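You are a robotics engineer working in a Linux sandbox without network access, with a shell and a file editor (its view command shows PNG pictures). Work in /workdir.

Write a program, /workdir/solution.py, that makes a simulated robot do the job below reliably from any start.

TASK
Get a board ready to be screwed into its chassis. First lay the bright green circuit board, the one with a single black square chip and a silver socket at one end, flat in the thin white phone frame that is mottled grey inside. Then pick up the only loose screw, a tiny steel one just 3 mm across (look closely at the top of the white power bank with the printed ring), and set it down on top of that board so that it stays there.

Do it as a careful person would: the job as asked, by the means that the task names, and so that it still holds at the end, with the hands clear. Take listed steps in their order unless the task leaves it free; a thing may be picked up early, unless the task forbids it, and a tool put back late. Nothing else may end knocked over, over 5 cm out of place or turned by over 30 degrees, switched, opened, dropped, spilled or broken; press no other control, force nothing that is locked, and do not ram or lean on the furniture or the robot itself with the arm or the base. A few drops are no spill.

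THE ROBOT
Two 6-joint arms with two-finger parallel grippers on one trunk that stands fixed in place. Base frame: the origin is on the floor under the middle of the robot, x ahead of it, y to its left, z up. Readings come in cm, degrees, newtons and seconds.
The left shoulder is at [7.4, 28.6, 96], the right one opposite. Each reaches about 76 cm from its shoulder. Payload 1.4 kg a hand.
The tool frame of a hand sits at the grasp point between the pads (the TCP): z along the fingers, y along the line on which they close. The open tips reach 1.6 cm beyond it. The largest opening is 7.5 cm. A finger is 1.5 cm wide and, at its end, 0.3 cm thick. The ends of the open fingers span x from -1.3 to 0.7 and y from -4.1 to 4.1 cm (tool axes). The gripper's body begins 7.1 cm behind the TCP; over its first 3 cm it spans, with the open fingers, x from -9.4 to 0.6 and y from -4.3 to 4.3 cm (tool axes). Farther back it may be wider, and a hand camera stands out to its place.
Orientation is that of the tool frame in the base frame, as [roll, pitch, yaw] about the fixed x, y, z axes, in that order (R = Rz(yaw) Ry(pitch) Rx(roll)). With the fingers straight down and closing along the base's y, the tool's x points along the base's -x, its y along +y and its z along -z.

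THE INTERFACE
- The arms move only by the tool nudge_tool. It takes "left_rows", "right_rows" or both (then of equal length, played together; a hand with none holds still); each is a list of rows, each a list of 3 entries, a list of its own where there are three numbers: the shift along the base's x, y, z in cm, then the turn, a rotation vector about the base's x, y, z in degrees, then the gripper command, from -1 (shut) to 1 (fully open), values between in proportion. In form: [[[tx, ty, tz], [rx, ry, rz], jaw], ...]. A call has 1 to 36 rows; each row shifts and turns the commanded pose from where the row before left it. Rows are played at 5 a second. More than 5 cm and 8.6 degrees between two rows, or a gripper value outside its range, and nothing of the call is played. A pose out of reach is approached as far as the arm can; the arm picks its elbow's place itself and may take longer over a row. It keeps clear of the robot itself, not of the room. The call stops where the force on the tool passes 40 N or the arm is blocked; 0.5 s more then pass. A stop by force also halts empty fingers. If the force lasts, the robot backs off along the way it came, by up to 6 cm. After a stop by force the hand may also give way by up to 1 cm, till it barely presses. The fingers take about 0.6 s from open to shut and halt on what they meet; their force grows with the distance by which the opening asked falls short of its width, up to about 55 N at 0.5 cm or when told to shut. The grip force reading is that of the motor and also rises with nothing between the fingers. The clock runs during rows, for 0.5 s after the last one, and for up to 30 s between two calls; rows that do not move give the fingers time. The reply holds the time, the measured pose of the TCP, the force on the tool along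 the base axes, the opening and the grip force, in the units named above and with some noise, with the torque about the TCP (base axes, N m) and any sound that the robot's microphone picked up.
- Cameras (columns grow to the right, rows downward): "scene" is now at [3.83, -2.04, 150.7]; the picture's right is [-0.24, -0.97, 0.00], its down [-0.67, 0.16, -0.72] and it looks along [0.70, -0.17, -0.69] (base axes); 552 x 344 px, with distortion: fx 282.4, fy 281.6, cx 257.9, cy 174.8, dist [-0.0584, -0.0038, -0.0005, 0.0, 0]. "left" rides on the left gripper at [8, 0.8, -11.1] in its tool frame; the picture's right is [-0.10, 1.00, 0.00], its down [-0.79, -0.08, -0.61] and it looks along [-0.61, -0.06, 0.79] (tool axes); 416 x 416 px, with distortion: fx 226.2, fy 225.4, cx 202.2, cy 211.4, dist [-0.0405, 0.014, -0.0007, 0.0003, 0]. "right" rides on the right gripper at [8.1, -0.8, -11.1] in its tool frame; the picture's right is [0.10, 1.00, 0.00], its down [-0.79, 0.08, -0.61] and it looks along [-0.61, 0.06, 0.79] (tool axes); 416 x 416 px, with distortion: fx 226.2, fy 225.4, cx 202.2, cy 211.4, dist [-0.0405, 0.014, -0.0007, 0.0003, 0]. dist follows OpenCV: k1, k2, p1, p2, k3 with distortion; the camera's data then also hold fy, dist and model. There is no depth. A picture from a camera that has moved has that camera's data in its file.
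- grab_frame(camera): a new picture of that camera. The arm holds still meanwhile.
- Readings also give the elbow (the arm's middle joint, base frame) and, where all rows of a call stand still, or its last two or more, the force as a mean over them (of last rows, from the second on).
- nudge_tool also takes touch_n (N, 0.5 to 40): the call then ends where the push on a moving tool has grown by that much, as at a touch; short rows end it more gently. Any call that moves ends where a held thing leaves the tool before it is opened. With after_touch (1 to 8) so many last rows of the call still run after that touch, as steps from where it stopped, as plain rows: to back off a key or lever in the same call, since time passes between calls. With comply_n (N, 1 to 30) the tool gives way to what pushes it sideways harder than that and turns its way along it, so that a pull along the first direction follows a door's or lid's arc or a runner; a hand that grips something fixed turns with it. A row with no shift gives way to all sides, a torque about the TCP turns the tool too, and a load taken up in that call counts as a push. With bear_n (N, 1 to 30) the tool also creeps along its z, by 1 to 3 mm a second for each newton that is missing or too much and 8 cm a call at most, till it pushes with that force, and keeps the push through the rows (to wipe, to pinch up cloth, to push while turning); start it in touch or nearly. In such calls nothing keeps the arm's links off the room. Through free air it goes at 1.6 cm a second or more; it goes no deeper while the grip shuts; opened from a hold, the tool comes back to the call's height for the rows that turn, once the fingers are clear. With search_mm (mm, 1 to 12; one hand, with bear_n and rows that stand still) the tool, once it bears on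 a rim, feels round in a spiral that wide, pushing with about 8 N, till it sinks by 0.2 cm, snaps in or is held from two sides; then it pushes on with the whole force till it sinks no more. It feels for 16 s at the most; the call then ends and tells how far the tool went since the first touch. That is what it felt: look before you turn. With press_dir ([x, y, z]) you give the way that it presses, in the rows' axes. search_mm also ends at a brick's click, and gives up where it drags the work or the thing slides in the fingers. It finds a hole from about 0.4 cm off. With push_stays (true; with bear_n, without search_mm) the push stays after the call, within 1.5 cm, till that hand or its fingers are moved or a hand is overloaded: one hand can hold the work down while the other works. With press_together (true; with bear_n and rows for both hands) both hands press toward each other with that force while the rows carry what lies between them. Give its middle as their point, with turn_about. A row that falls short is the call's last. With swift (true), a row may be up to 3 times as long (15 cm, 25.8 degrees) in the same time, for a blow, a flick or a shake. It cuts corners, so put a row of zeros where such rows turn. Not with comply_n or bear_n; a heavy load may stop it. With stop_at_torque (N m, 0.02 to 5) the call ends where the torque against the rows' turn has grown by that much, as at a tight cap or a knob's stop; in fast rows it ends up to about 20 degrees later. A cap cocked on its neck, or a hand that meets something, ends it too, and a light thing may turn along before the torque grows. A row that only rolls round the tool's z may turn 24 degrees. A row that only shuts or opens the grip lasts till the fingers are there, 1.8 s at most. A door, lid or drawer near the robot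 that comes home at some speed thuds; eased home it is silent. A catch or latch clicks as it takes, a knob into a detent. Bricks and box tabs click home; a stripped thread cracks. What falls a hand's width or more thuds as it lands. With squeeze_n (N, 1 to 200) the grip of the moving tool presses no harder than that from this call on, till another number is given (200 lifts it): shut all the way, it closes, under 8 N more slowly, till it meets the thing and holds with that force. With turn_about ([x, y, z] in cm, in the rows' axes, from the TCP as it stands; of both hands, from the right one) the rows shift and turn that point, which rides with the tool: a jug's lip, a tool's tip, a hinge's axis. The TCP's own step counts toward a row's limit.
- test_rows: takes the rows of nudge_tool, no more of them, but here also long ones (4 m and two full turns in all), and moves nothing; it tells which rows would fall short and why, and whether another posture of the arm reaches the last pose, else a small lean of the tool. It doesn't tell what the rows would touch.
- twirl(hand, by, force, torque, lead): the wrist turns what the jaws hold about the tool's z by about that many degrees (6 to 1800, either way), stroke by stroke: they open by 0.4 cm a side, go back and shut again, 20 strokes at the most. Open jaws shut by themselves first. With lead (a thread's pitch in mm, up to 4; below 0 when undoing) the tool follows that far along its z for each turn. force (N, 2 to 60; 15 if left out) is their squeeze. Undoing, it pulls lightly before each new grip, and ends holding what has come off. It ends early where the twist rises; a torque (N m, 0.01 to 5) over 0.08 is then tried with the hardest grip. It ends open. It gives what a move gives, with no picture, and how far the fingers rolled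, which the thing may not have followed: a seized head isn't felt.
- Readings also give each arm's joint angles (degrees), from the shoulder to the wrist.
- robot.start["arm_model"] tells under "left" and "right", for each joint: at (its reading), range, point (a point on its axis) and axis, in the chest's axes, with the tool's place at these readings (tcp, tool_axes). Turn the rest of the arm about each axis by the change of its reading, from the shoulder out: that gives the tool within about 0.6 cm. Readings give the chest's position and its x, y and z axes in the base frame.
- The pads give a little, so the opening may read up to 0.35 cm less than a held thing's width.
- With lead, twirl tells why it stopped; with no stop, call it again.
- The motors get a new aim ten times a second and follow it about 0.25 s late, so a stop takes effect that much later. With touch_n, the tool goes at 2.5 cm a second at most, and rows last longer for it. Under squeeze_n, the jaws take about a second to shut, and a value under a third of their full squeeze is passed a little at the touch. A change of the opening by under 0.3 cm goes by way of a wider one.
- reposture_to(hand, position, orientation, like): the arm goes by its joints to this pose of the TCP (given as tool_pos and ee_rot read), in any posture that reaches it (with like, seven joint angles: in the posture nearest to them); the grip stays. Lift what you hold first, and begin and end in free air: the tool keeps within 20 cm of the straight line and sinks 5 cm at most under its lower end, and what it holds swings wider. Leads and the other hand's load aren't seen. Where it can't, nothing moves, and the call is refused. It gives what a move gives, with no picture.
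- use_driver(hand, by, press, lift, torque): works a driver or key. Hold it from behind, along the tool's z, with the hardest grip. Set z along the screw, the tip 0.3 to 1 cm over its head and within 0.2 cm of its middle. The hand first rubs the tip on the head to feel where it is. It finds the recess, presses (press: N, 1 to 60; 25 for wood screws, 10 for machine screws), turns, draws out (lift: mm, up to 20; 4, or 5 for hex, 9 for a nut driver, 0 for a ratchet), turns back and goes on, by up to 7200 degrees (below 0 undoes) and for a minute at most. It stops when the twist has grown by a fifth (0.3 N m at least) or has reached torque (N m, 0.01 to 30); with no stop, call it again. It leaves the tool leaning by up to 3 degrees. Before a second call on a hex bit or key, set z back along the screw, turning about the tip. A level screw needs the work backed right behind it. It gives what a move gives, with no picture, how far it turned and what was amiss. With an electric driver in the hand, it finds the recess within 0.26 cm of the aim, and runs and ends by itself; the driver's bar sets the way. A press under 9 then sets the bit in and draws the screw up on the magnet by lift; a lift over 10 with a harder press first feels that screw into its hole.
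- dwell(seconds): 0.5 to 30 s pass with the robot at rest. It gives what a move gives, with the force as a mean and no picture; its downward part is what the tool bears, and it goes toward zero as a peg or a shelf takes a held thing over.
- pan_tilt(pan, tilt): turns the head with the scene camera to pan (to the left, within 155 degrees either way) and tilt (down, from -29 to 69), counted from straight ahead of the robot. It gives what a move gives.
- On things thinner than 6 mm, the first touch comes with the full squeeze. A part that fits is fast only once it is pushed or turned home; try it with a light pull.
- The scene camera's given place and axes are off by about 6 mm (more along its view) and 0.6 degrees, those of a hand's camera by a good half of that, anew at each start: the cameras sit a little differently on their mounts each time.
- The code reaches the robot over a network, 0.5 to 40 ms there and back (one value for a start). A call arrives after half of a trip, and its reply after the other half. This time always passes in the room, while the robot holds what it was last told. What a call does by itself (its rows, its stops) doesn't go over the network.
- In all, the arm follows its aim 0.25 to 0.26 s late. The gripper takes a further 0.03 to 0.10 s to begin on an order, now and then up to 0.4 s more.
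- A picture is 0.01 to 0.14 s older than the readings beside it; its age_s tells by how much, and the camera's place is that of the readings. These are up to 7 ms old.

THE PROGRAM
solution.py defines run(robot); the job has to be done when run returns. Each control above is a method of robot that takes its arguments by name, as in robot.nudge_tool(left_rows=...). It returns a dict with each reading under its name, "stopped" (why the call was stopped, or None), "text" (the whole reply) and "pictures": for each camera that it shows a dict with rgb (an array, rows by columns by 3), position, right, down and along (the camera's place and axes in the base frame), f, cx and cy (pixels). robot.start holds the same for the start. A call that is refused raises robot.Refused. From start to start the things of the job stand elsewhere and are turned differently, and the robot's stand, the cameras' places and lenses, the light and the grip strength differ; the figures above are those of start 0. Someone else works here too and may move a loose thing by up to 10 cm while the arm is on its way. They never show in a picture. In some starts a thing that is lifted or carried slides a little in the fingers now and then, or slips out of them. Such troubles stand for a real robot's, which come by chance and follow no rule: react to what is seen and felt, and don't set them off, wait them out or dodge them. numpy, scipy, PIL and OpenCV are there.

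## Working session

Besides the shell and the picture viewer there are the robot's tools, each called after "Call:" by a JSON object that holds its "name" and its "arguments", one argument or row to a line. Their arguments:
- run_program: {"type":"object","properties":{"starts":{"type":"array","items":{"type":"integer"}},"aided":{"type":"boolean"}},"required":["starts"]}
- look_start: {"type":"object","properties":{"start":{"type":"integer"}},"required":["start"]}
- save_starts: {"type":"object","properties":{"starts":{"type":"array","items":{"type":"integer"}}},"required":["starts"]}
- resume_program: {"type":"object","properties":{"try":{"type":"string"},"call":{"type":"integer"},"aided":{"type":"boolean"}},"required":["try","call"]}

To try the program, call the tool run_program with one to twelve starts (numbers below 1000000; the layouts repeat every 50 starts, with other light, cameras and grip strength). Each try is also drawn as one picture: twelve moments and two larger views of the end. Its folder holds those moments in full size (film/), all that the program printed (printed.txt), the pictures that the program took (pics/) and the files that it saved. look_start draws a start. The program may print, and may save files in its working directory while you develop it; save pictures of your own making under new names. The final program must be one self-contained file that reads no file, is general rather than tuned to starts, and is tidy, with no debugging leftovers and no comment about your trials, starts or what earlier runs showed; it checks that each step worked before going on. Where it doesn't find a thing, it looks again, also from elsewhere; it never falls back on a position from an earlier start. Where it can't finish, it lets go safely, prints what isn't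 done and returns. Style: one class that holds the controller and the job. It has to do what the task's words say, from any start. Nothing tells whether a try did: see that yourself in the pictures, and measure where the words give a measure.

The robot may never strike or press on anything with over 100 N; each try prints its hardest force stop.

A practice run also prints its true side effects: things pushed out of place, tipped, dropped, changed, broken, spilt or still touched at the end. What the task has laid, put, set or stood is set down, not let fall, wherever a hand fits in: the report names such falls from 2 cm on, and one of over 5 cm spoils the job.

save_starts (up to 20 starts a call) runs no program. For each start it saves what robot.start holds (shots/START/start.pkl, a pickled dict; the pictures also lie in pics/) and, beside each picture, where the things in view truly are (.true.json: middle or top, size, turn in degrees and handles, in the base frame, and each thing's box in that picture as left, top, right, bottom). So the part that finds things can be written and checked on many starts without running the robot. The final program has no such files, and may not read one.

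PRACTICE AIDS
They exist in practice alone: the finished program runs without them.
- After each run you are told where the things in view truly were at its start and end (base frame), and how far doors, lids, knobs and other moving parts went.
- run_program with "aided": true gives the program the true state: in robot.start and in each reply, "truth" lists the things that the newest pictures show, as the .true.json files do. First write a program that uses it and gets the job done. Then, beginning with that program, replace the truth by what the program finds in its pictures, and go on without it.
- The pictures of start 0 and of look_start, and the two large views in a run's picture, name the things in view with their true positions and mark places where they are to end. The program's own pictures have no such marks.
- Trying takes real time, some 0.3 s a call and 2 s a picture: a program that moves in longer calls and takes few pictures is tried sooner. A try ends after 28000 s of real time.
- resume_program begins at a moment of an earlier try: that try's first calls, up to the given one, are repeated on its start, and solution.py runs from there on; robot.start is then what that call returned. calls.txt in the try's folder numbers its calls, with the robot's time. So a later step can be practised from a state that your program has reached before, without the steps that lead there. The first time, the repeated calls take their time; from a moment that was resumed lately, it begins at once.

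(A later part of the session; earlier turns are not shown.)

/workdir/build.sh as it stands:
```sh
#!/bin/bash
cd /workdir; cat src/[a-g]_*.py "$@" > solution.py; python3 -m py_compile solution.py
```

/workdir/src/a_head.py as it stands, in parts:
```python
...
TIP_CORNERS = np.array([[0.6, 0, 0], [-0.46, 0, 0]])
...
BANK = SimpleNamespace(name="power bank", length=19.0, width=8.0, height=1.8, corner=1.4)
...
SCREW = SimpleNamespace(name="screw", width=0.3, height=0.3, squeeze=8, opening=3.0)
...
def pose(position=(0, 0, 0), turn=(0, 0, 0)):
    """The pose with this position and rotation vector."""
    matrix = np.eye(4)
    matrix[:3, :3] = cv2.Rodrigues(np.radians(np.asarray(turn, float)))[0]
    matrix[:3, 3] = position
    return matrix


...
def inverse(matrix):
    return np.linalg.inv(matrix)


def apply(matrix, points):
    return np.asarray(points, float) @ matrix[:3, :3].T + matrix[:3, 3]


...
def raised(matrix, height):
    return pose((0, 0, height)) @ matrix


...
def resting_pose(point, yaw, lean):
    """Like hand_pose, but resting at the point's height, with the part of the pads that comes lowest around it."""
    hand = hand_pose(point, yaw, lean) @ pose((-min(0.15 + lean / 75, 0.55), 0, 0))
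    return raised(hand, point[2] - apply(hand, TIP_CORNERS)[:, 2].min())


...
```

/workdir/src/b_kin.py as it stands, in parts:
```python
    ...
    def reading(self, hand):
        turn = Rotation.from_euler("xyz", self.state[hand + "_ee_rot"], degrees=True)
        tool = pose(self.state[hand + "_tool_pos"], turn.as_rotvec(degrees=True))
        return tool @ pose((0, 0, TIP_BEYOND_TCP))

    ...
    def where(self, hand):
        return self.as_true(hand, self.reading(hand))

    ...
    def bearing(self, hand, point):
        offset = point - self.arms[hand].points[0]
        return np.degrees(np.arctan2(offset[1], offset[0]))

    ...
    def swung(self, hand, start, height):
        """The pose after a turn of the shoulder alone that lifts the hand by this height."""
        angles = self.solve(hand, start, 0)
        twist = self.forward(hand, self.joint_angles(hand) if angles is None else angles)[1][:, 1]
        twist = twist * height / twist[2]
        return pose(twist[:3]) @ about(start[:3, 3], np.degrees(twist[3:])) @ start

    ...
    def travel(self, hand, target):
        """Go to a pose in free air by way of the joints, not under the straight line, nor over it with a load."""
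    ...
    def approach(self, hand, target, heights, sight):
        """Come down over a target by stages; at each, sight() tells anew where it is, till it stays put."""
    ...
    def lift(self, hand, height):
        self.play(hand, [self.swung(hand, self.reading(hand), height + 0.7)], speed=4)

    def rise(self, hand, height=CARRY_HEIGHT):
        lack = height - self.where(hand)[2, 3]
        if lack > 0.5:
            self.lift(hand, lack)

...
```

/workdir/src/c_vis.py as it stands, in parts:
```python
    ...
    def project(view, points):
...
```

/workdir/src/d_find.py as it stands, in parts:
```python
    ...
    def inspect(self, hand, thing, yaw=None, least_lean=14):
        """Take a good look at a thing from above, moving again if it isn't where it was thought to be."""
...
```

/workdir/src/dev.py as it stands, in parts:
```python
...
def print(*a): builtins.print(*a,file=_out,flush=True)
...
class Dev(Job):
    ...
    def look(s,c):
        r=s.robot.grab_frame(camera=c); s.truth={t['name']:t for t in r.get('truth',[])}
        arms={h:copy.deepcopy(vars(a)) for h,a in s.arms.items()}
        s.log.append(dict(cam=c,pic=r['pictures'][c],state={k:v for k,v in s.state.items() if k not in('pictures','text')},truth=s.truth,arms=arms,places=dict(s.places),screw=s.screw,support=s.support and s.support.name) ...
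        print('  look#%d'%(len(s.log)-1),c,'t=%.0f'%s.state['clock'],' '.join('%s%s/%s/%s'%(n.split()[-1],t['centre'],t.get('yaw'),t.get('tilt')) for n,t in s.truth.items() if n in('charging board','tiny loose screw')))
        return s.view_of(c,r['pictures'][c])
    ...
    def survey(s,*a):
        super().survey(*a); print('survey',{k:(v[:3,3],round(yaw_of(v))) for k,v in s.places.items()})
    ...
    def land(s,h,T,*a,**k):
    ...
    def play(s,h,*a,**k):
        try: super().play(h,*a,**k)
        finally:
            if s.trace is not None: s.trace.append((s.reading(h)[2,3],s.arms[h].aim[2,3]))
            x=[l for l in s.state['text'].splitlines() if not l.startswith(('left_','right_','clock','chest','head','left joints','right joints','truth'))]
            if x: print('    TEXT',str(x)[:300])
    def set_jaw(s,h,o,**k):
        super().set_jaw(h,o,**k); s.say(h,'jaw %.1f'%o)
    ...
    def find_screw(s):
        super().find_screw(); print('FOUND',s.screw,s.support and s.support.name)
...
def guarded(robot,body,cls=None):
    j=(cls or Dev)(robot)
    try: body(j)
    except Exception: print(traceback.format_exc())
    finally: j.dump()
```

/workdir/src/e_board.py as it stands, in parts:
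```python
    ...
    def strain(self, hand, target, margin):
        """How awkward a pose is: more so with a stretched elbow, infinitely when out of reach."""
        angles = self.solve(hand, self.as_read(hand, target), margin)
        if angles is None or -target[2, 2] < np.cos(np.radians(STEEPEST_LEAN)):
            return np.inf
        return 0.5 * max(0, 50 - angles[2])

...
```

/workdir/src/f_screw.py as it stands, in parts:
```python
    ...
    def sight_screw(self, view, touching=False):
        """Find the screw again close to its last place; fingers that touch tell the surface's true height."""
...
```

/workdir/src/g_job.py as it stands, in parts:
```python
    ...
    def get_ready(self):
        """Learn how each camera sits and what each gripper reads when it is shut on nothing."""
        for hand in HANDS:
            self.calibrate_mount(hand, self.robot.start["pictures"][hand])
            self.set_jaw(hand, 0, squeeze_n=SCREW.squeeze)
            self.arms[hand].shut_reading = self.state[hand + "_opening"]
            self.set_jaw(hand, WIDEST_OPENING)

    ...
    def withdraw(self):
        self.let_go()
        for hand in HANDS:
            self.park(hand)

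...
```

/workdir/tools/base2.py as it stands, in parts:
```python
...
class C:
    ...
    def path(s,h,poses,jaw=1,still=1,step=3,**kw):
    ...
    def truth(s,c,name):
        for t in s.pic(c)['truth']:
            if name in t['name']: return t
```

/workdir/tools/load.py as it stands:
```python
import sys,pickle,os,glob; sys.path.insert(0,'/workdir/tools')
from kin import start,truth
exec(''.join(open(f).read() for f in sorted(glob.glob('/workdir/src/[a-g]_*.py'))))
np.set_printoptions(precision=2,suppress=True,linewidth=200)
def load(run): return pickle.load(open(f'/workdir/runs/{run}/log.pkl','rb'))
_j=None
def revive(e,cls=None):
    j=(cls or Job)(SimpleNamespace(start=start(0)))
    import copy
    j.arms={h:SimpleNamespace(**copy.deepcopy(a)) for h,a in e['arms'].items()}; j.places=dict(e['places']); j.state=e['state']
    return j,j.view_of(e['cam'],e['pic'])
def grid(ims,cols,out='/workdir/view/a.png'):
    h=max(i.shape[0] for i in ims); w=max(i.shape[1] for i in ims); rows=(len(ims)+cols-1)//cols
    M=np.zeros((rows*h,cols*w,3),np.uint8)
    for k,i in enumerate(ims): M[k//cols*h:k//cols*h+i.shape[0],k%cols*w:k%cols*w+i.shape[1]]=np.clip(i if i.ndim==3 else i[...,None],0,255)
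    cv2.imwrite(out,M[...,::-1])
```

```bash
cd /workdir && for s in 22 35; do awk '/^CYCLE/{n++} n<2' runs/029_start$s/out.txt | sed -n '/^FOUND/,$p' | grep -v "specks\|look#\|sighted" | cut -c1-175; done | head -70
```

```text
FOUND [43.23 21.42 77.8 ] power bank
    jaw 3.0 l true [49.55 19.68 81.56] lag [ 0.31 -0.04  0.61] [-0.3 -0.4  0.2] F [-0.77, 1.08, 1.42] op 3.02 0.2  30.9
    spot power bank [43.52 19.85 76.  ] 88.8 err [-1.98 -0.73  0.    0.09] q [14.4 32.7 96.8 38.4 92.8  1.4]
    poised l true [44.36 21.46 79.31] lag [ 0.14 -0.05  0.25] [-0.1 -0.5 -0.1] F [0.2, 0.1, 0.2] op 3.02 0.1  36.7
    trace z-floor/aim-floor 1.05/0.80 0.88/0.45 0.84/0.10 0.82/-0.25 0.88/0.42
    down l true [43.69 21.7  77.94] lag [ 0.23 -0.05  0.46] [-0.2 -0.7 -0. ] F [4.8, -1.3, 1.3] op 3.02 0.0  41.8
    spot power bank [43.39 19.97 76.  ] 87.9 err [-0.19  1.54  0.    0.26] q [13.3 39.9 93.6 41.7 91.9  0.1]
    poised l true [43.67 21.56 78.72] lag [-0.18  0.   -0.34] [0.2 0.4 0. ] F [3.4, -0.1, -0.4] op 3.02 0.1  46.8
    trace z-floor/aim-floor 1.11/0.80 1.10/0.45 1.08/0.10 1.07/-0.25 1.13/0.67
    down l true [43.4  21.58 78.19] lag [ 0.2  -0.08  0.46] [-0.2 -0.6 -0. ] F [1.4, 0.0, 1.3] op 3.02 0.1  51.9
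    spot power bank [43.37 19.85 76.  ] 87.8 err [-0.43  1.39  0.    0.23] q [13.  36.7 98.7 36.9 90.6 -0.1]
    landed miss [ 0.12 -0.    0.3 ] [-0.2 -0.4 -0. ] l true [43.4  21.58 78.17] lag [ 0.2  -0.08  0.46] [-0.2 -0.6 -0. ] F [1.4, 0.0, 1.3] op 3.02 0.1  51.9
    jaw 0.9 l true [43.38 21.62 78.14] lag [ 0.19 -0.03  0.43] [-0.  -0.6  0. ] F [1.06, -0.46, 1.74] op 0.83 0.1  53.4
    jaw 0.2 l true [43.37 21.58 78.14] lag [ 0.18 -0.07  0.43] [-0.1 -0.6 -0. ] F [-0.96, 0.35, 2.05] op 0.29 0.9  54.9
    jaw 0.2 l true [43.37 21.58 78.14] lag [ 0.18 -0.07  0.43] [-0.1 -0.6 -0. ] F [-0.46, 0.36, 2.0] op 0.29 0.9  56.1
    jaw 0.1 l true [43.49 21.57 78.39] lag [ 0.29 -0.09  0.68] [-0.2 -0.8  0. ] F [-0.33, 0.42, 2.44] op 0.0 44.3  57.2
    poised l true [43.91 25.07 78.95] lag [-0.07 -0.07 -0.11] [ 0.   0.2 -0. ] F [-1.0, -1.0, 0.5] op 0.0 44.5  63.8
    trace z-floor/aim-floor 1.02/0.80 1.00/0.45 0.97/0.10 0.95/-0.25 1.01/0.56
    down l true [43.54 25.03 78.08] lag [ 0.2  -0.07  0.46] [-0.1 -0.7 -0.1] F [7.4, -0.4, 1.8] op 0.0 44.2  68.8
    landed miss [ 0.17 -0.19  0.21] [-0.2 -0.7 -0.2] l true [43.54 25.03 78.08] lag [ 0.2  -0.07  0.46] [-0.1 -0.7 -0.1] F [7.4, -0.4, 1.8] op 0.0 44.2  68.8
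    jaw 1.7 l true [43.49 24.79 78.13] lag [ 0.15 -0.31  0.51] [-0.7 -0.6 -0.1] F [0.38, -0.37, 3.44] op 1.69 0.1  70.2
    spot power bank [43.62 19.64 76.  ] 89.5 err [-2.6   1.7   0.   -0.02] q [  8.4  20.9 122.1   6.8  94.7   6.9]
CYCLE bank lean 6 g1 loc [ 0.31 -0.03  0.3 ] t0 #6 [(0.83, 0.1), (0.29, 0.9), (0.29, 0.9), (0.0, 44.3), (0.0, 44.3), (0.0, 44.2)]  put 6 plan 3.4 moved 0.4 off 3.2 tilt 0
    jaw 3.0 l true [45.86 25.04 80.37] lag [-0.16  0.01 -0.48] [ 0.1  0.7 -0.1] F [4.41, -0.25, -0.97] op 2.99 0.1  76.0
    spot power bank [43.48 20.07 76.  ] 88.4 err [-2.04 -0.96  0.    0.13] q [13.2 33.4 96.4 37.8 93.2  1.6]
    poised l true [44.37 21.77 79.26] lag [-0.02 -0.02  0.2 ] [-0.1 -0.3 -0.1] F [-1.4, -0.3, 0.9] op 2.99 0.0  82.1
    trace z-floor/aim-floor 1.15/0.80 0.93/0.45 0.89/0.10 0.84/-0.25 0.91/0.44
    down l true [43.84 21.88 77.97] lag [ 0.21 -0.08  0.48] [-0.1 -0.6 -0.1] F [-0.1, 0.0, 1.5] op 2.99 0.3  87.1
    spot power bank [43.33 20.3  76.  ] 87.7 err [-0.28  1.33  0.    0.26] q [12.9 40.1 93.2 41.9 91.9  0.6]
    poised l true [43.74 22.03 78.54] lag [-0.33  0.04 -0.52] [ 0.1  0.8 -0.1] F [0.1, -0.9, -2.1] op 2.99 0.0  92.2
    trace z-floor/aim-floor 1.11/0.80 1.08/0.45 1.06/0.10 1.04/-0.25 1.10/0.63
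    down l true [43.63 21.95 78.16] lag [ 0.21 -0.09  0.46] [-0.2 -0.6 -0. ] F [-0.6, 0.4, 2.4] op 2.99 0.1  97.2
    spot power bank [43.36 20.29 76.  ] 87.8 err [-0.51  1.33  0.    0.25] q [12.3 37.3 97.8 37.5 90.5  0.1]
    landed miss [ 0.11 -0.11  0.29] [-0.4 -0.1 -0. ] l true [43.63 21.95 78.15] lag [ 0.21 -0.09  0.46] [-0.2 -0.6 -0. ] F [-0.6, 0.4, 2.4] op 2.99 0.1  97.2
    jaw 0.9 l true [43.71 22.03 78.13] lag [ 0.28 -0.01  0.44] [ 0.1 -0.8 -0.1] F [0.62, -0.03, 2.62] op 0.99 0.4  98.7
    jaw 0.0 l true [43.7  22.07 78.15] lag [0.27 0.03 0.46] [ 0.1 -0.7 -0.1] F [-1.98, 0.37, 3.07] op 0.0 46.0  100.0
    poised l true [43.77 26.88 78.7 ] lag [-0.26 -0.01 -0.37] [-0.1  0.3 -0.2] F [-1.9, 0.3, -1.2] op 0.0 46.5  106.7
    trace z-floor/aim-floor 1.10/0.80 1.07/0.45 1.06/0.10 1.01/-0.25 1.10/0.61
    down l true [43.69 26.86 78.16] lag [ 0.23 -0.05  0.49] [-0.1 -0.7 -0.1] F [1.0, 0.2, 3.0] op 0.0 46.9  111.7
    landed miss [ 0.28 -0.08  0.3 ] [-0.3 -0.4 -0.1] l true [43.69 26.86 78.16] lag [ 0.23 -0.05  0.49] [-0.1 -0.7 -0.1] F [1.0, 0.2, 3.0] op 0.0 46.9  111.7
    jaw 1.7 l true [43.69 26.85 78.14] lag [ 0.23 -0.06  0.47] [-0.2 -0.7 -0.1] F [1.47, -0.21, 2.12] op 1.69 0.1  113.0
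    spot power bank [43.6  20.21 76.  ] 89.6 err [-2.71  1.62  0.    0.05] q [  5.3  20.6 122.3   6.6  92.9   4.2]
FOUND [43.22 17.75 77.8 ] power bank
    jaw 3.0 l true [49.17 14.79 81.75] lag [ 0.12 -0.56  0.41] [-0.7 -0.5  0.1] F [0.35, -0.92, 1.31] op 2.98 0.0  30.7
    spot power bank [43.2  15.55 76.  ] 86.2 err [-0.75 -5.9   0.    0.34] q [19.1 39.1 88.2 45.  91.9  1. ]
    poised l true [44.01 17.1  79.22] lag [-0.01 -0.03  0.16] [ 0.  -0.2 -0. ] F [-2.0, 0.5, 1.3] op 2.98 0.1  39.7
    trace z-floor/aim-floor 1.15/0.80 1.14/0.45 1.13/0.10 1.12/-0.25 1.15/0.70
    down l true [43.46 17.23 78.21] lag [ 0.15 -0.08  0.44] [-0.3 -0.6 -0.1] F [3.5, -0.6, 2.3] op 2.98 0.0  44.7
    spot power bank [43.04 15.43 76.  ] 85.6 err [ 1.68 -3.49  0.    0.24] q [18.3 45.9 83.3 50.3 88.8 -0.1]
    poised l true [43.44 17.06 78.79] lag [-0.25  0.03 -0.27] [0.2 0.4 0. ] F [1.7, -1.4, -1.3] op 2.98 0.0  59.2
    trace z-floor/aim-floor 1.17/0.80 1.05/0.45 1.05/0.10 1.04/-0.25 1.06/0.63
    down l true [43.24 17.07 78.13] lag [ 0.2  -0.07  0.43] [-0.2 -0.6  0. ] F [1.3, 0.2, 2.5] op 2.98 0.0  64.2
    spot power bank [43.06 15.44 76.  ] 85.7 err [ 1.31 -3.42  0.    0.31] q [17.9 42.5 89.1 44.7 87.3  0.1]
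    poised l true [43.5  17.1  79.24] lag [ 0.04 -0.07  0.18] [-0.  -0.3  0.1] F [-0.2, -0.3, -0.1] op 2.98 0.1  78.6
    trace z-floor/aim-floor 1.17/0.80 1.13/0.45 1.10/0.10 1.09/-0.25 1.13/0.69
    down l true [42.97 17.19 78.2 ] lag [ 0.19 -0.11  0.45] [-0.2 -0.7  0. ] F [2.2, 0.6, 2.5] op 2.98 0.0  83.7
    spot power bank [43.04 15.42 76.  ] 85.6 err [ 1.3  -3.53  0.    0.32] q [18.  42.2 89.7 44.7 87.6 -0.1]
    landed miss [-0.03  0.02  0.35] [-0.2 -0.4 -0.1] l true [42.97 17.19 78.21] lag [ 0.19 -0.11  0.45] [-0.2 -0.7  0. ] F [2.2, 0.6, 2.5] op 2.98 0.0  83.7
    jaw 0.9 l true [42.97 17.2  78.2 ] lag [ 0.2  -0.09  0.44] [ 0.1 -0.8 -0.1] F [0.37, 0.09, 1.23] op 0.95 0.1  85.2
    jaw 0.2 l true [42.94 17.2  78.19] lag [ 0.16 -0.1   0.43] [-0.  -0.7 -0.1] F [2.02, -0.7, 1.14] op 0.29 0.0  86.3
    jaw 0.2 l true [42.93 17.19 78.19] lag [ 0.15 -0.11  0.43] [-0.1 -0.6 -0.1] F [2.07, -0.51, 1.31] op 0.21 0.7  87.4
    jaw 0.1 l true [42.91 17.17 78.44] lag [ 0.13 -0.13  0.68] [-0.2 -0.7 -0.1] F [1.66, -0.15, 1.42] op 0.0 41.1  88.6
    poised l true [43.35 20.53 78.83] lag [-0.29 -0.1  -0.23] [ 0.2  0.4 -0.1] F [0.6, 0.7, -1.0] op 0.0 40.5  95.1
    trace z-floor/aim-floor 1.09/0.80 1.05/0.45 1.04/0.10 1.03/-0.25 1.07/0.64
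    down l true [42.97 20.58 78.14] lag [ 0.19 -0.13  0.44] [-0.2 -0.7 -0.1] F [4.2, -1.9, 2.3] op 0.0 40.3  100.2
    landed miss [-0.07 -0.19  0.27] [ 0.1  0.1 -0.1] l true [42.97 20.58 78.14] lag [ 0.19 -0.13  0.44] [-0.2 -0.7 -0.1] F [4.2, -1.9, 2.3] op 0.0 40.3  100.2
    jaw 1.7 l true [42.94 20.45 78.18] lag [ 0.16 -0.26  0.48] [-0.6 -0.7 -0.1] F [2.07, -0.77, 2.13] op 1.69 0.1  101.5
    spot power bank [42.89 15.61 76.  ] 86.5 err [-2.06 -5.08  0.    0.59] q [ 14.5  24.3 114.7  15.9  95.2  13.4]
CYCLE bank lean 6 g1 loc [ 0.18 -0.04  0.34] t0 #7 [(0.95, 0.1), (0.29, 0.0), (0.21, 0.7), (0.0, 41.1), (0.0, 41.4), (0.0, 40.3)]  put 6 plan 3.3 moved 0.4 off 2.4 tilt 0
    jaw 3.0 l true [45.2  20.56 81.01] lag [-0.25 -0.01 -0.36] [ 0.2  0.7 -0.1] F [4.08, -0.43, -0.91] op 3.0 0.0  107.3
```

```bash
cd /workdir && cat > /tmp/t7.py <<'E'
def body(j):
    j.get_ready(); j.survey(); h='right' if j.places['power bank'][1,3]<12.5 else 'left'; a=j.arms[h]
    rng=np.random.default_rng(int(j.places['board'][0,3]*100))
    G=lambda:'%.2f/%.0f'%(j.state[h+'_opening'],j.state[h+'_finger_force'])
    for o in (.24,.2,.17,.14,.11):
        R=[]
        for k in range(4):
            j.set_jaw(h,.9,squeeze_n=200); j.set_jaw(h,o); R.append(G())
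        print('AIR',h,o,*R)
    j.set_jaw(h,7.5); j.find_screw(); j.inspect(h,BANK)
    for n in range(18):
      try:
        lean=[6,18,30,38][n%4]; S=j.screw.copy()
        while lean<47 and j.strain(h,resting_pose(S,j.bearing(h,S),lean),3)>2: lean+=2
        yaw=j.bearing(h,S); loc=None; dx=-rng.uniform(-.15,.25)
        def sight(touching=False):
            nonlocal S,loc
            v=j.look(h); S=j.sight_screw(v,touching)
            if touching:
                low=apply(v.hand,TIP_CORNERS)[:,2].min(); loc=np.r_[apply(inverse(v.hand),np.r_[S[:2],low+.15])[:2],low-S[2]]
            return resting_pose(S,yaw,lean)@pose((dx,0,0))
        j.set_jaw(h,3)
        T=j.approach(h,resting_pose(S,yaw,lean),(3,),sight)
        j.land(h,T,(0.25,0.4),0.8,lambda:sight(True)); R=[]; idx=len(j.log)-1; z0=j.reading(h)
        for press in (0,.7,.7):
            j.set_jaw(h,.9)
            if press: j.play(h,[j.swung(h,a.aim,-press)],speed=2.5)
            j.set_jaw(h,.21); R.append(G()+'(%.2f %.2f %.2f)'%tuple(apply(inverse(z0),j.reading(h)[:3,3])))
        held=j.state[h+'_finger_force']>2.5
        j.look(h)
        if held and n>=7:
            a.load=SCREW; j.rise(h); R.append('up '+G()); j.look(h)
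            P=apply(j.places['power bank'],(0,0,1.8))+[rng.uniform(-1.3,1.3),rng.uniform(5.3,6.8) if h=='left' else rng.uniform(-1.8,-.8),0]; l2=min(lean+int(rng.choice([0,20,40])),46)
            while j.strain(h,resting_pose(P,j.bearing(h,P),l2),3)>2 and l2<46: l2+=2
            T=resting_pose(P,j.bearing(h,P),l2); j.travel(h,raised(T,2)); j.land(h,T,(1,1),0.8); R.append('put %d '%l2+G())
            j.screw=np.r_[j.where(h)[:2,3],77.8]; a.load=None
        else: j.play(h,[j.swung(h,a.aim,1.4)],speed=2.5)
        j.set_jaw(h,1.7); j.lift(h,3); t=j.truth.get('tiny loose screw')
        print('CYCLE',h[0],'lean',lean,'loc',loc,'#%d'%idx,*R,t and t['tilt'])
      except RuntimeError as e:
        print('TROUBLE',e); a.load=None; j.rise(h); j.set_jaw(h,3); j.find_screw(); j.inspect(h,BANK)
        if j.support is not BANK: break
    j.withdraw()
def run(robot): guarded(robot,body)
E
./build.sh src/dev.py /tmp/t7.py
```

```text
(no output)
```

Call:
{"name": "run_program", "arguments": {
  "starts": [1,20,21,22,31,35],
  "aided": true
}}

```text
start 1: the program ran to its end; ended at 463 s after 348 calls; force stops 0; side effects: loose screw tipped; picture: runs/030_start1/film.png
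truly, at the start (base frame, cm): charging board middle [37.3, -7.1, 76.3], turned -167.0 degrees; white phone frame middle [53.7, -0.2, 76.3], turned -36.0 degrees; power bank button middle [45.4, 11.9, 77.9], slid to -0.0 (shut 0.0, open 0.2); wireless power bank middle [42.9, 20.0, 76.9], turned 0.0 degrees; red opened phone middle [63.5, 12.0, 76.4], turned -90.0 degrees; gold back cover middle [78.0, 20.5, 76.3], turned -4.0 degrees
truly, at the end (base frame, cm): charging board middle [37.3, -7.1, 76.3], turned -167.0 degrees; white phone frame middle [53.7, -0.2, 76.3], turned -36.0 degrees; wireless power bank middle [42.9, 19.9, 76.9], turned 0.0 degrees; power bank button middle [45.4, 11.8, 77.9], slid to -0.0 (shut 0.0, open 0.2)
truly, parts that move: power bank button slides from 0 (shut) to 2 (open) mm: -0 at the start, -0 to -0 on the way, -0 at the end; hot plate power button slides from 0 (shut) to 2 (open) mm: -0 at the start, -0 to -0 on the way, -0 at the end; hot plate dial turns from -50 (shut) to 50 (open) degrees: -50 at the start, -50 to -50 on the way, -50 at the end

start 20: the program ran to its end; ended at 929 s after 678 calls; force stops 1, the hardest at 40 N; side effects: loose screw tipped; picture: runs/030_start20/film.png
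truly, at the start (base frame, cm): charging board middle [44.5, -17.5, 76.3], turned 77.0 degrees; white phone frame middle [57.2, -7.6, 76.3], turned -116.0 degrees; power bank button middle [45.4, 6.9, 77.9], slid to -0.0 (shut 0.0, open 0.2); wireless power bank middle [42.9, 15.0, 76.9], turned 0.0 degrees; red opened phone middle [63.5, 7.0, 76.4], turned -90.0 degrees
truly, at the end (base frame, cm): charging board middle [44.5, -17.5, 76.3], turned 77.0 degrees; white phone frame middle [57.2, -7.6, 76.3], turned -116.0 degrees; wireless power bank middle [47.2, 13.5, 76.9], turned -15.0 degrees; power bank button middle [47.4, 5.0, 77.9], slid to -0.0 (shut 0.0, open 0.2)
truly, parts that move: power bank button slides from 0 (shut) to 2 (open) mm: -0 at the start, -0 to -0 on the way, -0 at the end; hot plate dial turns from -50 (shut) to 50 (open) degrees: -50 at the start, -50 to -50 on the way, -50 at the end; hot plate power button slides from 0 (shut) to 2 (open) mm: -0 at the start, -0 to -0 on the way, -0 at the end

start 21: the program ran to its end; ended at 170 s after 96 calls; force stops 0; side effects: loose screw was dragged, not carried; picture: runs/030_start21/film.png
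truly, at the start (base frame, cm): charging board middle [36.4, -8.7, 76.3], turned -123.0 degrees; white phone frame middle [48.0, -7.0, 76.3], turned -90.0 degrees; wireless power bank middle [42.9, 10.0, 76.9], turned 0.0 degrees; power bank button middle [45.4, 1.9, 77.9], slid to -0.0 (shut 0.0, open 0.2); red opened phone middle [63.5, 2.0, 76.4], turned -90.0 degrees; hot plate dial middle [78.5, -12.8, 78.8], turned to -50.0 degrees (shut -50.0, open 50.0)
truly, at the end (base frame, cm): charging board middle [36.4, -8.7, 76.3], turned -123.0 degrees; white phone frame middle [48.0, -7.0, 76.3], turned -90.0 degrees; tiny loose screw middle [43.8, 2.6, 77.9], turned -93.0 degrees; wireless power bank middle [42.9, 10.0, 76.9], turned 0.0 degrees
truly, parts that move: power bank button slides from 0 (shut) to 2 (open) mm: -0 at the start, -0 to -0 on the way, -0 at the end; hot plate dial turns from -50 (shut) to 50 (open) degrees: -50 at the start, -50 to -50 on the way, -50 at the end; hot plate power button slides from 0 (shut) to 2 (open) mm: -0 at the start, -0 to -0 on the way, -0 at the end

start 22: the program ran to its end; ended at 366 s after 263 calls; force stops 0; side effects: loose screw tipped; picture: runs/030_start22/film.png
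truly, at the start (base frame, cm): charging board middle [35.3, -13.2, 76.3], turned -11.0 degrees; white phone frame middle [53.5, -5.1, 76.3], turned 18.0 degrees; power bank button middle [45.4, 11.9, 77.9], slid to -0.0 (shut 0.0, open 0.2); wireless power bank middle [42.9, 20.0, 76.9], turned 0.0 degrees; red opened phone middle [63.5, 12.0, 76.4], turned -90.0 degrees
truly, at the end (base frame, cm): charging board middle [35.3, -13.2, 76.3], turned -11.0 degrees; white phone frame middle [53.5, -5.1, 76.3], turned 18.0 degrees; wireless power bank middle [43.0, 20.0, 76.9], turned 0.0 degrees; power bank button middle [45.5, 11.9, 77.9], slid to -0.0 (shut 0.0, open 0.2)
truly, parts that move: power bank button slides from 0 (shut) to 2 (open) mm: -0 at the start, -0 to -0 on the way, -0 at the end; hot plate power button slides from 0 (shut) to 2 (open) mm: -0 at the start, -0 to -0 on the way, -0 at the end; hot plate dial turns from -50 (shut) to 50 (open) degrees: -50 at the start, -50 to -50 on the way, -50 at the end; alcohol spray bottle trigger turns from 0 (shut) to 20 (open) degrees: -0 at the start, -0 to -0 on the way, -0 at the end

start 31: the program ran to its end; ended at 1051 s after 730 calls; force stops 0; side effects: none; picture: runs/030_start31/film.png
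truly, at the start (base frame, cm): charging board middle [40.1, -16.1, 76.3], turned 1.0 degrees; white phone frame middle [57.7, -8.0, 76.3], turned -169.0 degrees; wireless power bank middle [42.9, 10.0, 76.9], turned 0.0 degrees; power bank button middle [45.4, 1.9, 77.9], slid to -0.0 (shut 0.0, open 0.2); red opened phone middle [63.5, 2.0, 76.4], turned -90.0 degrees
truly, at the end (base frame, cm): charging board middle [40.1, -16.1, 76.3], turned 1.0 degrees; white phone frame middle [57.7, -8.0, 76.3], turned -169.0 degrees; wireless power bank middle [43.3, 11.0, 76.9], turned -2.0 degrees; power bank button middle [45.5, 2.8, 77.9], slid to -0.0 (shut 0.0, open 0.2)
truly, parts that move: power bank button slides from 0 (shut) to 2 (open) mm: -0 at the start, -0 to -0 on the way, -0 at the end; hot plate power button slides from 0 (shut) to 2 (open) mm: -0 at the start, -0 to -0 on the way, -0 at the end; hot plate dial turns from -50 (shut) to 50 (open) degrees: -50 at the start, -50 to -50 on the way, -50 at the end

start 35: the program ran to its end; ended at 222 s after 158 calls; force stops 0; side effects: loose screw was dragged, not carried; picture: runs/030_start35/film.png
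truly, at the start (base frame, cm): charging board middle [33.9, -26.2, 76.3], turned -77.0 degrees; white phone frame middle [58.6, -11.3, 76.3], turned -78.0 degrees; power bank button middle [45.4, 6.9, 77.9], slid to -0.0 (shut 0.0, open 0.2); wireless power bank middle [42.9, 15.0, 76.9], turned 0.0 degrees; red opened phone middle [63.5, 7.0, 76.4], turned -90.0 degrees
truly, at the end (base frame, cm): charging board middle [33.9, -26.2, 76.3], turned -77.0 degrees; white phone frame middle [58.6, -11.3, 76.3], turned -78.0 degrees; wireless power bank middle [43.0, 15.0, 76.9], turned 0.0 degrees; power bank button middle [45.5, 6.9, 77.9], slid to -0.0 (shut 0.0, open 0.2)
truly, parts that move: power bank button slides from 0 (shut) to 2 (open) mm: -0 at the start, -0 to -0 on the way, -0 at the end; hot plate dial turns from -50 (shut) to 50 (open) degrees: -50 at the start, -50 to -50 on the way, -50 at the end; hot plate power button slides from 0 (shut) to 2 (open) mm: -0 at the start, -0 to -0 on the way, -0 at the end
```

```bash
cd /workdir; for d in runs/030_*; do echo $d; grep -h "^AIR" $d/out.txt | cut -c5- | tr '\n' '|'; echo; grep -h "^CYCLE\|^TROUBLE\|^[A-Za-z]*Error" $d/out.txt | cut -c7-210 | sed 's/\([ (-]\)0\./\1./g;s/lean //;s/loc //;s/ None//'; done
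```

```text
runs/030_start1
left 0.24 0.33/0 0.30/0 0.25/0 0.25/0|left 0.2 0.15/0 0.23/0 0.25/0 0.23/0|left 0.17 0.25/0 0.25/0 0.17/0 0.12/0|left 0.14 0.00/42 0.00/43 0.00/42 0.00/42|left 0.11 0.00/42 0.00/42 0.00/42 0.00/42|
l 6 [ .49 -.07  .36] #6 .12/0(-.03 -.01 -.01) .25/3(-.11 -.09 .17) .25/3(-.10 -.02 .23)
E the screw is no longer where it was
l 30 [ .61 -.15  .12] #14 .25/0(-.01 .06 .03) .15/0(-.03 .08 .12) .25/1(-.05 .12 .22)
E the screw is no longer where it was
E the screw is no longer where it was
E the screw is no longer where it was
E the screw is no longer where it was
E the screw is no longer where it was
E the screw is no longer where it was
E the screw is no longer where it was
E the screw is no longer where it was
E the screw is no longer where it was
E the screw is no longer where it was
E the screw is no longer where it was
E the screw is no longer where it was
E the screw is no longer where it was
E the screw is no longer where it was
E the screw is no longer where it was
runs/030_start20
left 0.24 0.32/0 0.29/0 0.18/0 0.18/0|left 0.2 0.29/0 0.29/0 0.29/0 0.18/0|left 0.17 0.11/0 0.18/0 0.07/0 0.14/0|left 0.14 0.00/45 0.00/44 0.00/45 0.00/44|left 0.11 0.00/45 0.00/44 0.00/45 0.00/45|
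l 6 [ .28 -.11  .37] #7 .29/6(-.00 .12 .05) .18/0(.07 .07 .09) .18/0(.06 .14 .14)
l 18 [0.44 .05 .11] #10 .25/8(-.02 .05 .00) .29/5(-.06 .12 .10) .25/9(-.33 .06 .25)
E the left hand stopped: stopped in row 3 (left hand): the held thing left the tool; the commanded pose is now the measured one
l 38 [ .62 -.03  .08] #19 .29/0(-.06 -.03 .01) .14/0(-.11 -.04 .15) .18/0(-.31 -.09 .35)
l 6 [0.66 .03 .42] #24 .25/7(-.03 .09 .05) .29/6(-.02 .04 .11) .29/6(.05 .12 .17)
l 18 [ .63 -.13  .15] #27 .29/0(-.17 .12 .05) .18/1(-.14 .08 .10) .25/2(-.19 .11 .21)
E the left hand stopped: stopped in row 2 (left hand): the held thing left the tool; the commanded pose is now the measured one
l 38 [0.49 .1  .1 ] #40 .22/0(-.05 -.06 .01) .25/1(-.01 -.08 .09) .18/1(-.38 .01 .40)
E the left hand stopped: stopped in row 1 (left hand): the force on the tool passed its limit at 40 N (the readings are from after the stop); the commanded pose is now the measured one
l 18 [ .17 -.04  .15] #51 .11/0(-.02 .02 .03) .29/1(-.03 .02 .10) .32/2(-.08 .05 .15)
l 30 [0.52 .15 .15] #54 .29/4(-.04 -.00 .00) .25/8(-.19 -.08 .15) .29/6(-.70 -.04 .47) up .29/6 put 30 .29/6
l 38 [0.57 .13 .04] #58 .22/0(-.06 .04 .00) .22/0(-.10 .03 .13) .22/1(-.20 .09 .25)
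l 6 [ .11 -.07  .16] #63 .29/6(.05 .20 .03) .29/5(.12 .12 .08) .29/5(.15 .21 .13) up .29/6 put 6 .29/6
l 18 [ .55 -.08  .02] #67 .29/6(-.19 .06 .07) .29/6(-.19 .10 .13) .29/6(-.52 .07 .28) up .29/6 put 18 .29/6
l 30 [ .65 -.14  .18] #71 .29/6(-.19 -.02 .06) .29/7(-.35 -.03 .23) .32/2(-.55 -.02 .30)
E the left hand doesn't come down where it should
l 6 [0.5  .01 .46] #85 .29/6(.01 .02 .02) .29/6(.01 .02 .08) .29/6(.00 -.04 .15) up .29/5 put 46 .29/6
l 18 [ .32 -.06 -.06] #89 .32/1(-.15 -.21 .07) .25/2(-.15 -.25 .13) .32/2(-.17 -.21 .18)
runs/030_start21
right 0.24 0.32/0 0.28/0 0.32/0 0.29/0|right 0.2 0.14/0 0.20/0 0.20/0 0.19/0|right 0.17 0.14/0 0.17/0 0.10/0 0.16/0|right 0.14 0.00/37 0.00/38 0.00/39 0.00/39|right 0.11 0.00/39 0.00/39 0.00/38 0.00/39|
E the screw is no longer where it was
runs/030_start22
left 0.24 0.23/0 0.34/0 0.34/0 0.34/0|left 0.2 0.13/0 0.10/0 0.26/0 0.21/0|left 0.17 0.18/0 0.16/0 0.23/0 0.10/0|left 0.14 0.00/42 0.00/44 0.00/44 0.00/44|left 0.11 0.00/44 0.00/44 0.00/45 0.00/44|
E the screw is no longer where it was
E the screw is no longer where it was
E the screw is no longer where it was
E the screw is no longer where it was
l 6 [0.65 .01 .59] #31 .13/0(-.07 .02 .01) .18/1(-.08 .00 .05) .31/2(-.06 .01 .10) 116
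l 18 [0.59 .04 .48] #35 .18/0(-.06 -.06 -.00) .18/1(-.05 -.03 .04) .29/1(-.14 -.06 .13)
l 30 [ .53 -.04  .42] #39 .23/6(-.05 -.09 .04) .23/5(-.32 -.09 .21) .16/0(-.38 -.07 .30)
E the screw is no longer where it was
runs/030_start31
right 0.24 0.24/0 0.19/0 0.32/0 0.32/0|right 0.2 0.24/0 0.22/0 0.24/0 0.16/0|right 0.17 0.27/0 0.08/0 0.14/0 0.16/0|right 0.14 0.00/42 0.00/44 0.00/44 0.00/43|right 0.11 0.00/44 0.00/44 0.00/44 0.00/44|
r 24 [ .6  -.06  .36] #6 .30/0(-.07 .08 .03) .19/1(-.04 .05 .07) .16/1(-.03 .04 .11) 0
r 24 [ .55 -.07  .37] #10 .27/6(-.00 .03 .01) .27/6(-.28 -.05 .17) .27/6(-.62 .09 .34) 2
r 30 [ .6  -.06  .37] #14 .30/0(-.20 .04 .10) .19/0(-.16 -.02 .14) .11/0(-.22 .10 .23) 0
r 38 [ .67 -.04  .34] #20 .27/6(-.00 -.02 .03) .30/0(-.04 -.01 .10) .16/0(-.06 .01 .20) 0
r 26 [ .31 -.06  .43] #24 .24/0(-.06 -.02 .06) .16/0(-.02 .12 .14) .19/0(-.01 .13 .19) 0
r 26 [ .57 -.04  .38] #28 .19/0(-.19 .05 .07) .19/0(-.15 -.03 .11) .14/0(-.20 .02 .18) 0
r 30 [ .46 -.03  .34] #32 .16/0(-.01 .03 .03) .22/0(-.05 .11 .09) .30/0(-.05 .13 .15) 0
r 38 [ .49 -.14  .3 ] #36 .16/0(-.02 .01 .00) .22/0(-.09 .01 .08) .24/0(-.04 .02 .14) 0
r 26 [ .65 -.16  .39] #41 .22/0(-.05 .03 -.01) .27/0(-.08 -.02 .06) .27/0(-.12 .02 .12) 0
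r 26 [ .82 -.17  .48] #45 .11/0(-.00 -.04 .04) .30/0(.03 -.09 .10) .19/0(.02 .01 .13) 0
r 30 [0.79 .03 .38] #50 .11/0(-.04 .11 .04) .19/1(-.18 -.01 .15) .30/0(-.19 .02 .23) 0
r 38 [0.7  .1  .39] #58 .19/0(-.01 .01 -.00) .14/0(.01 .04 .12) .30/0(-.02 .10 .20) 0
r 26 [ .71 -.03  .45] #62 .19/0(-.17 -.01 .03) .19/0(-.16 .06 .14) .30/0(-.15 .06 .18) 0
r 26 [ .65 -.09  .4 ] #68 .27/5(-.01 .07 -.01) .22/0(-.07 .14 .05) .27/0(-.12 .10 .13) 0
r 30 [ .82 -.04  .39] #72 .22/0(.01 -.01 -.07) .27/0(.02 .04 .05) .14/0(-.11 .03 .19) 0
r 38 [0.67 .01 .41] #76 .14/0(-.10 .06 -.05) .16/0(-.02 .11 .14) .19/0(-.08 .13 .27) 0
E the screw is no longer where it was
runs/030_start35
left 0.24 0.27/0 0.27/0 0.22/0 0.25/0|left 0.2 0.20/0 0.15/0 0.21/0 0.22/0|left 0.17 0.13/0 0.10/0 0.21/0 0.22/0|left 0.14 0.00/36 0.00/40 0.00/41 0.00/41|left 0.11 0.00/41 0.00/41 0.00/41 0.00/41|
E the screw is no longer where it was
l 18 [ .26 -.06  .5 ] #11 .17/0(-.05 -.01 .01) .31/1(-.05 -.06 .01) .27/1(-.13 -.05 .08)
l 30 [ .36 -.07  .44] #15 .17/0(-.03 -.01 .00) .29/1(-.04 .04 .07) .15/1(-.36 .09 .27)
E the screw is no longer where it was
```

```bash
cd /workdir && cat > /tmp/z.py <<'E'
import sys; sys.path.insert(0,'/workdir/tools')
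from load import *
ims=[]; cols=int(sys.argv[1])
for spec in sys.argv[2:]:
    r,idx=spec.split(':'); L=load(r)
    for i in map(int,idx.split(',')):
        e=L[i]; j,v=revive(e); c=j.project(v,apply(v.hand,(0.5,0,0))).astype(int); im=e['pic']['rgb'][c[1]-14:c[1]+14,c[0]-26:c[0]+26].astype(np.float32)
        im=255*(im/np.percentile(im,99)).clip(0,1)**0.7
        im=cv2.resize(im,None,fx=7.3,fy=7.3,interpolation=cv2.INTER_CUBIC); cv2.putText(im,f'{r[9:]} #{i}',(3,14),0,.5,(255,0,0),1); ims.append(im)
grid(ims,cols)
E
python3 /tmp/z.py 4 030_start31:6,7,10,11,14,15,24,25,45,46,68,69 030_start20:10,11,54,55,58,59,63,64
```

```text
(no output)
```

View /workdir/view/a.png

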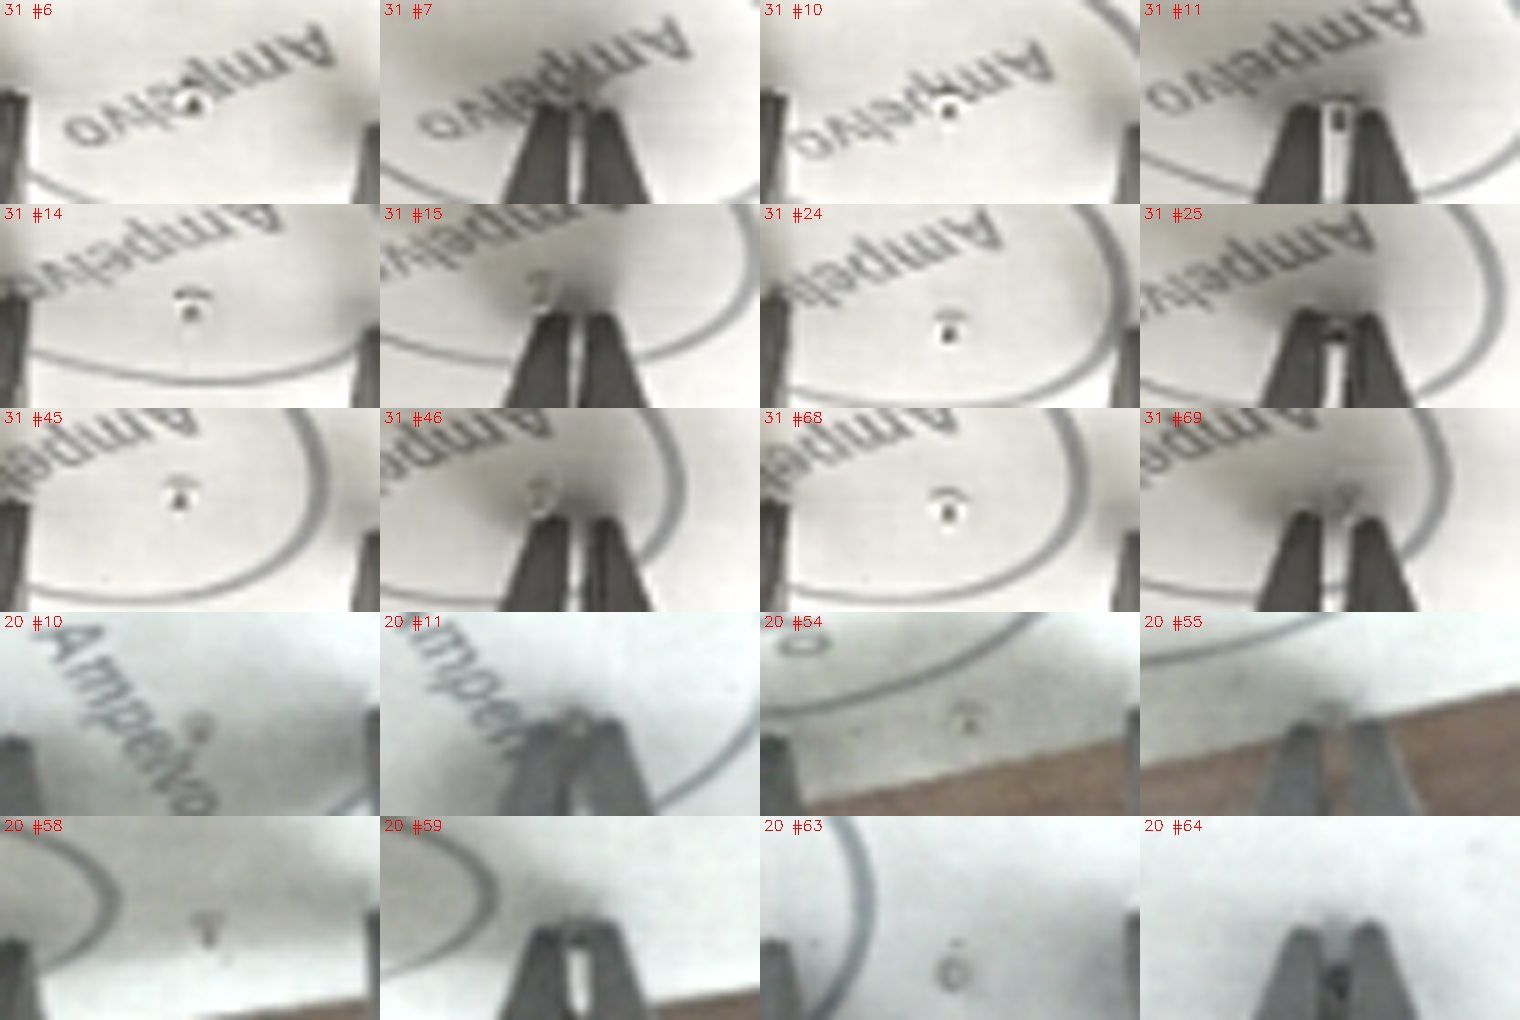

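```bash
cd /workdir && for s in 22 21 35; do echo == $s; grep "specks\|^FOUND\|^TROUBLE\|look#\|^CYCLE" runs/030_start$s/out.txt | sed 's/board\[[^ ]* [^ ]* [^ ]*//' | awk '/look#/{l=$1" "$2" "$4$5$6;next}{print l,$0}' | cut -c1-140 | head -18; done
```

```text
== 22
look#2 left screw[42.9,21.9,77.9]/-90.0/0     specks bank 26.3@[43.1 21.4] 5.3@[45.5 24.5] 5.3@[41.7 17.4]
look#2 left screw[42.9,21.9,77.9]/-90.0/0 FOUND [43.1  21.41 77.8 ] power bank
look#4 left      specks bank 13.5@[41.  13.2] 7.3@[43.  10.8] 5.8@[45.2 20.1]
look#4 left  TROUBLE the screw is no longer where it was
look#6 left screw[40.6,13.4,77.9]/29.0/116     specks bank 16.8@[41. 13.] 7.5@[43.  10.8] 5.6@[44.3 21.5]
look#6 left screw[40.6,13.4,77.9]/29.0/116 FOUND [41.04 13.04 77.8 ] power bank
look#8 left      specks bank 7.4@[41.3 12.4] 5.9@[43.8 17. ] 5.6@[43.  17.1]
look#9 left      specks bank 9.8@[41.6 12.4] 5.4@[43.9 17. ] 5.1@[45.1 21.4]
look#10 left      specks bank 5.1@[44.  17.1] 4.6@[41.6 12.5] 4.5@[45.3 17. ]
look#10 left  TROUBLE the screw is no longer where it was
look#12 left screw[40.6,13.4,77.9]/29.0/116     specks bank 17.0@[40.9 13.2] 7.5@[45.9 17.5] 7.2@[43.  10.8]
look#12 left screw[40.6,13.4,77.9]/29.0/116 FOUND [40.9  13.21 77.8 ] power bank
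look#14 left      specks bank 8.6@[37.8 20.2] 7.6@[37.8 21. ] 7.4@[37.8 22. ]
look#14 left  TROUBLE the screw is no longer where it was
look#17 left screw[40.6,13.4,77.9]/29.0/116     specks bank 17.8@[40.9 13.2] 7.1@[45.9 17.4] 6.3@[44.4 21.8]
look#17 left screw[40.6,13.4,77.9]/29.0/116 FOUND [40.92 13.19 77.8 ] power bank
look#19 left      specks bank 15.6@[37.4 21. ] 12.4@[39.3 13.6] 11.9@[37.4 19.9]
look#20 left      specks bank 9.8@[38.6 13.9] 4.4@[36.7 19.8] 4.3@[37.1 13.7]
== 21
look#2 left screw[42.9,11.9,77.9]/-90.0/0     specks bank 28.3@[43.5 13.1] 6.6@[43.5  2.2] 4.2@[43.8  9. ]
look#2 left screw[42.9,11.9,77.9]/-90.0/0 FOUND [43.48 13.06 77.8 ] power bank
look#4 right screw[43.8,2.6,77.9]/-93.0/0     specks bank 5.7@[45.1 14.5] 4.9@[42.4 13.1] 4.8@[44.6 13.2]
look#4 right screw[43.8,2.6,77.9]/-93.0/0 TROUBLE the screw is no longer where it was
look#6 left screw[43.8,2.6,77.9]/-93.0/0     specks bank 6.9@[43.4  2.2] 4.9@[43.7  9. ] 4.8@[43.1 12.8]
look#11 left screw[43.8,2.6,77.9]/-93.0/0     specks wood 2.0@[50.4 13.2] 1.9@[36.1 17.2] 1.6@[50.2  9.3]
look#12 left screw[43.8,2.6,77.9]/-93.0/0     specks wood 9.3@[25.   4.4] 2.8@[26.6  4.1] 1.7@[31.9 15.7]
look#13 left screw[43.8,2.6,77.9]/-93.0/0     specks wood 7.7@[50.4  0.6] 4.7@[50.8  1.5] 1.9@[50.4  7.8]
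look#14 left screw[43.8,2.6,77.9]/-93.0/0     specks wood 2.2@[36.3 29.5] 2.2@[50.6 29.9] 1.2@[45.4 25.3]
look#15 left screw[43.8,2.6,77.9]/-93.0/0     specks wood 7.9@[58.6  4.6] 2.1@[57.4 18.9] 1.9@[56.5  7.7]
look#16 left screw[43.8,2.6,77.9]/-93.0/0     specks wood 2.0@[39.  -1.3] 1.7@[38.  -0.4] 1.4@[34.4  3. ]
look#17 left screw[43.8,2.6,77.9]/-93.0/0     specks wood 2.5@[33.5 15.2] 2.4@[36.3 29.9] 1.8@[39.9 29.7]
look#18 left screw[43.8,2.6,77.9]/-93.0/0     specks wood 31.1@[58.5 -0.1] 10.9@[58.3  2. ] 6.6@[58.2  4.8]
look#18 left screw[43.8,2.6,77.9]/-93.0/0 FOUND [58.52 -0.11 76.  ] None
== 35
look#2 left screw[42.9,16.9,77.9]/-90.0/0     specks bank 17.7@[43.2 17.8] 6.0@[42.3  6.9] 5.3@[46.3 15.9]
look#2 left screw[42.9,16.9,77.9]/-90.0/0 FOUND [43.19 17.75 77.8 ] power bank
look#4 left      specks bank 23.4@[43.4 10.5] 4.6@[42.3  6.6] 3.5@[41.7 13.5]
look#4 left  TROUBLE the screw is no longer where it was
look#6 left screw[43.5,10.1,77.9]/-97.0/0     specks bank 34.8@[43.4 10.7] 5.8@[42.3  6.8] 3.8@[44.4 17.7]
look#6 left screw[43.5,10.1,77.9]/-97.0/0 FOUND [43.37 10.7  77.8 ] power bank
look#8 left      specks bank 22.2@[44.  10.2] 5.5@[42.8  6.1] 2.9@[43.7 13.1]
look#9 left      specks bank 23.3@[44.1 10.3] 4.8@[43.   6.2] 3.9@[46.2  8.3]
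look#10 left      specks bank 17.9@[44.1 10.3] 4.0@[42.9  6.1] 3.5@[43.8 13.2]
look#11 left      specks bank 11.8@[44.1 10.2] 4.0@[42.9  6.1] 3.5@[45.5  8.4]
look#12 left  CYCLE l lean 18 loc [ 0.26 -0.06  0.5 ] #11 0.17/0(-0.05 -0.01 0.01) 0.31/1(-0.05 -0.06 0.01) 0.27/1(-0.13 -0.05 0.08) None
look#13 left screw[43.5,10.1,77.9]/-112.0/0     specks bank 20.8@[44.2 10.3] 5.1@[45.7  9.2] 4.4@[43.   6.1]
look#14 left      specks bank 8.5@[44.1 10.2] 3.6@[43.  6.] 3.4@[43.1 10.6]
look#15 left      specks bank 14.1@[44.4 10. ] 4.5@[43.   5.9] 3.9@[45.1  8.5]
look#16 left  CYCLE l lean 30 loc [ 0.36 -0.07  0.44] #15 0.17/0(-0.03 -0.01 0.00) 0.29/1(-0.04 0.04 0.07) 0.15/1(-0.36 0.09 0.27) None
look#17 left      specks bank 5.3@[45.3 13.1] 4.5@[43.2  6.1] 3.2@[44.1 13.1]
look#17 left  TROUBLE the screw is no longer where it was
look#19 left      specks bank 5.8@[42.5  6.9] 4.7@[44.6 17.7] 4.5@[43.3 13.6]
```

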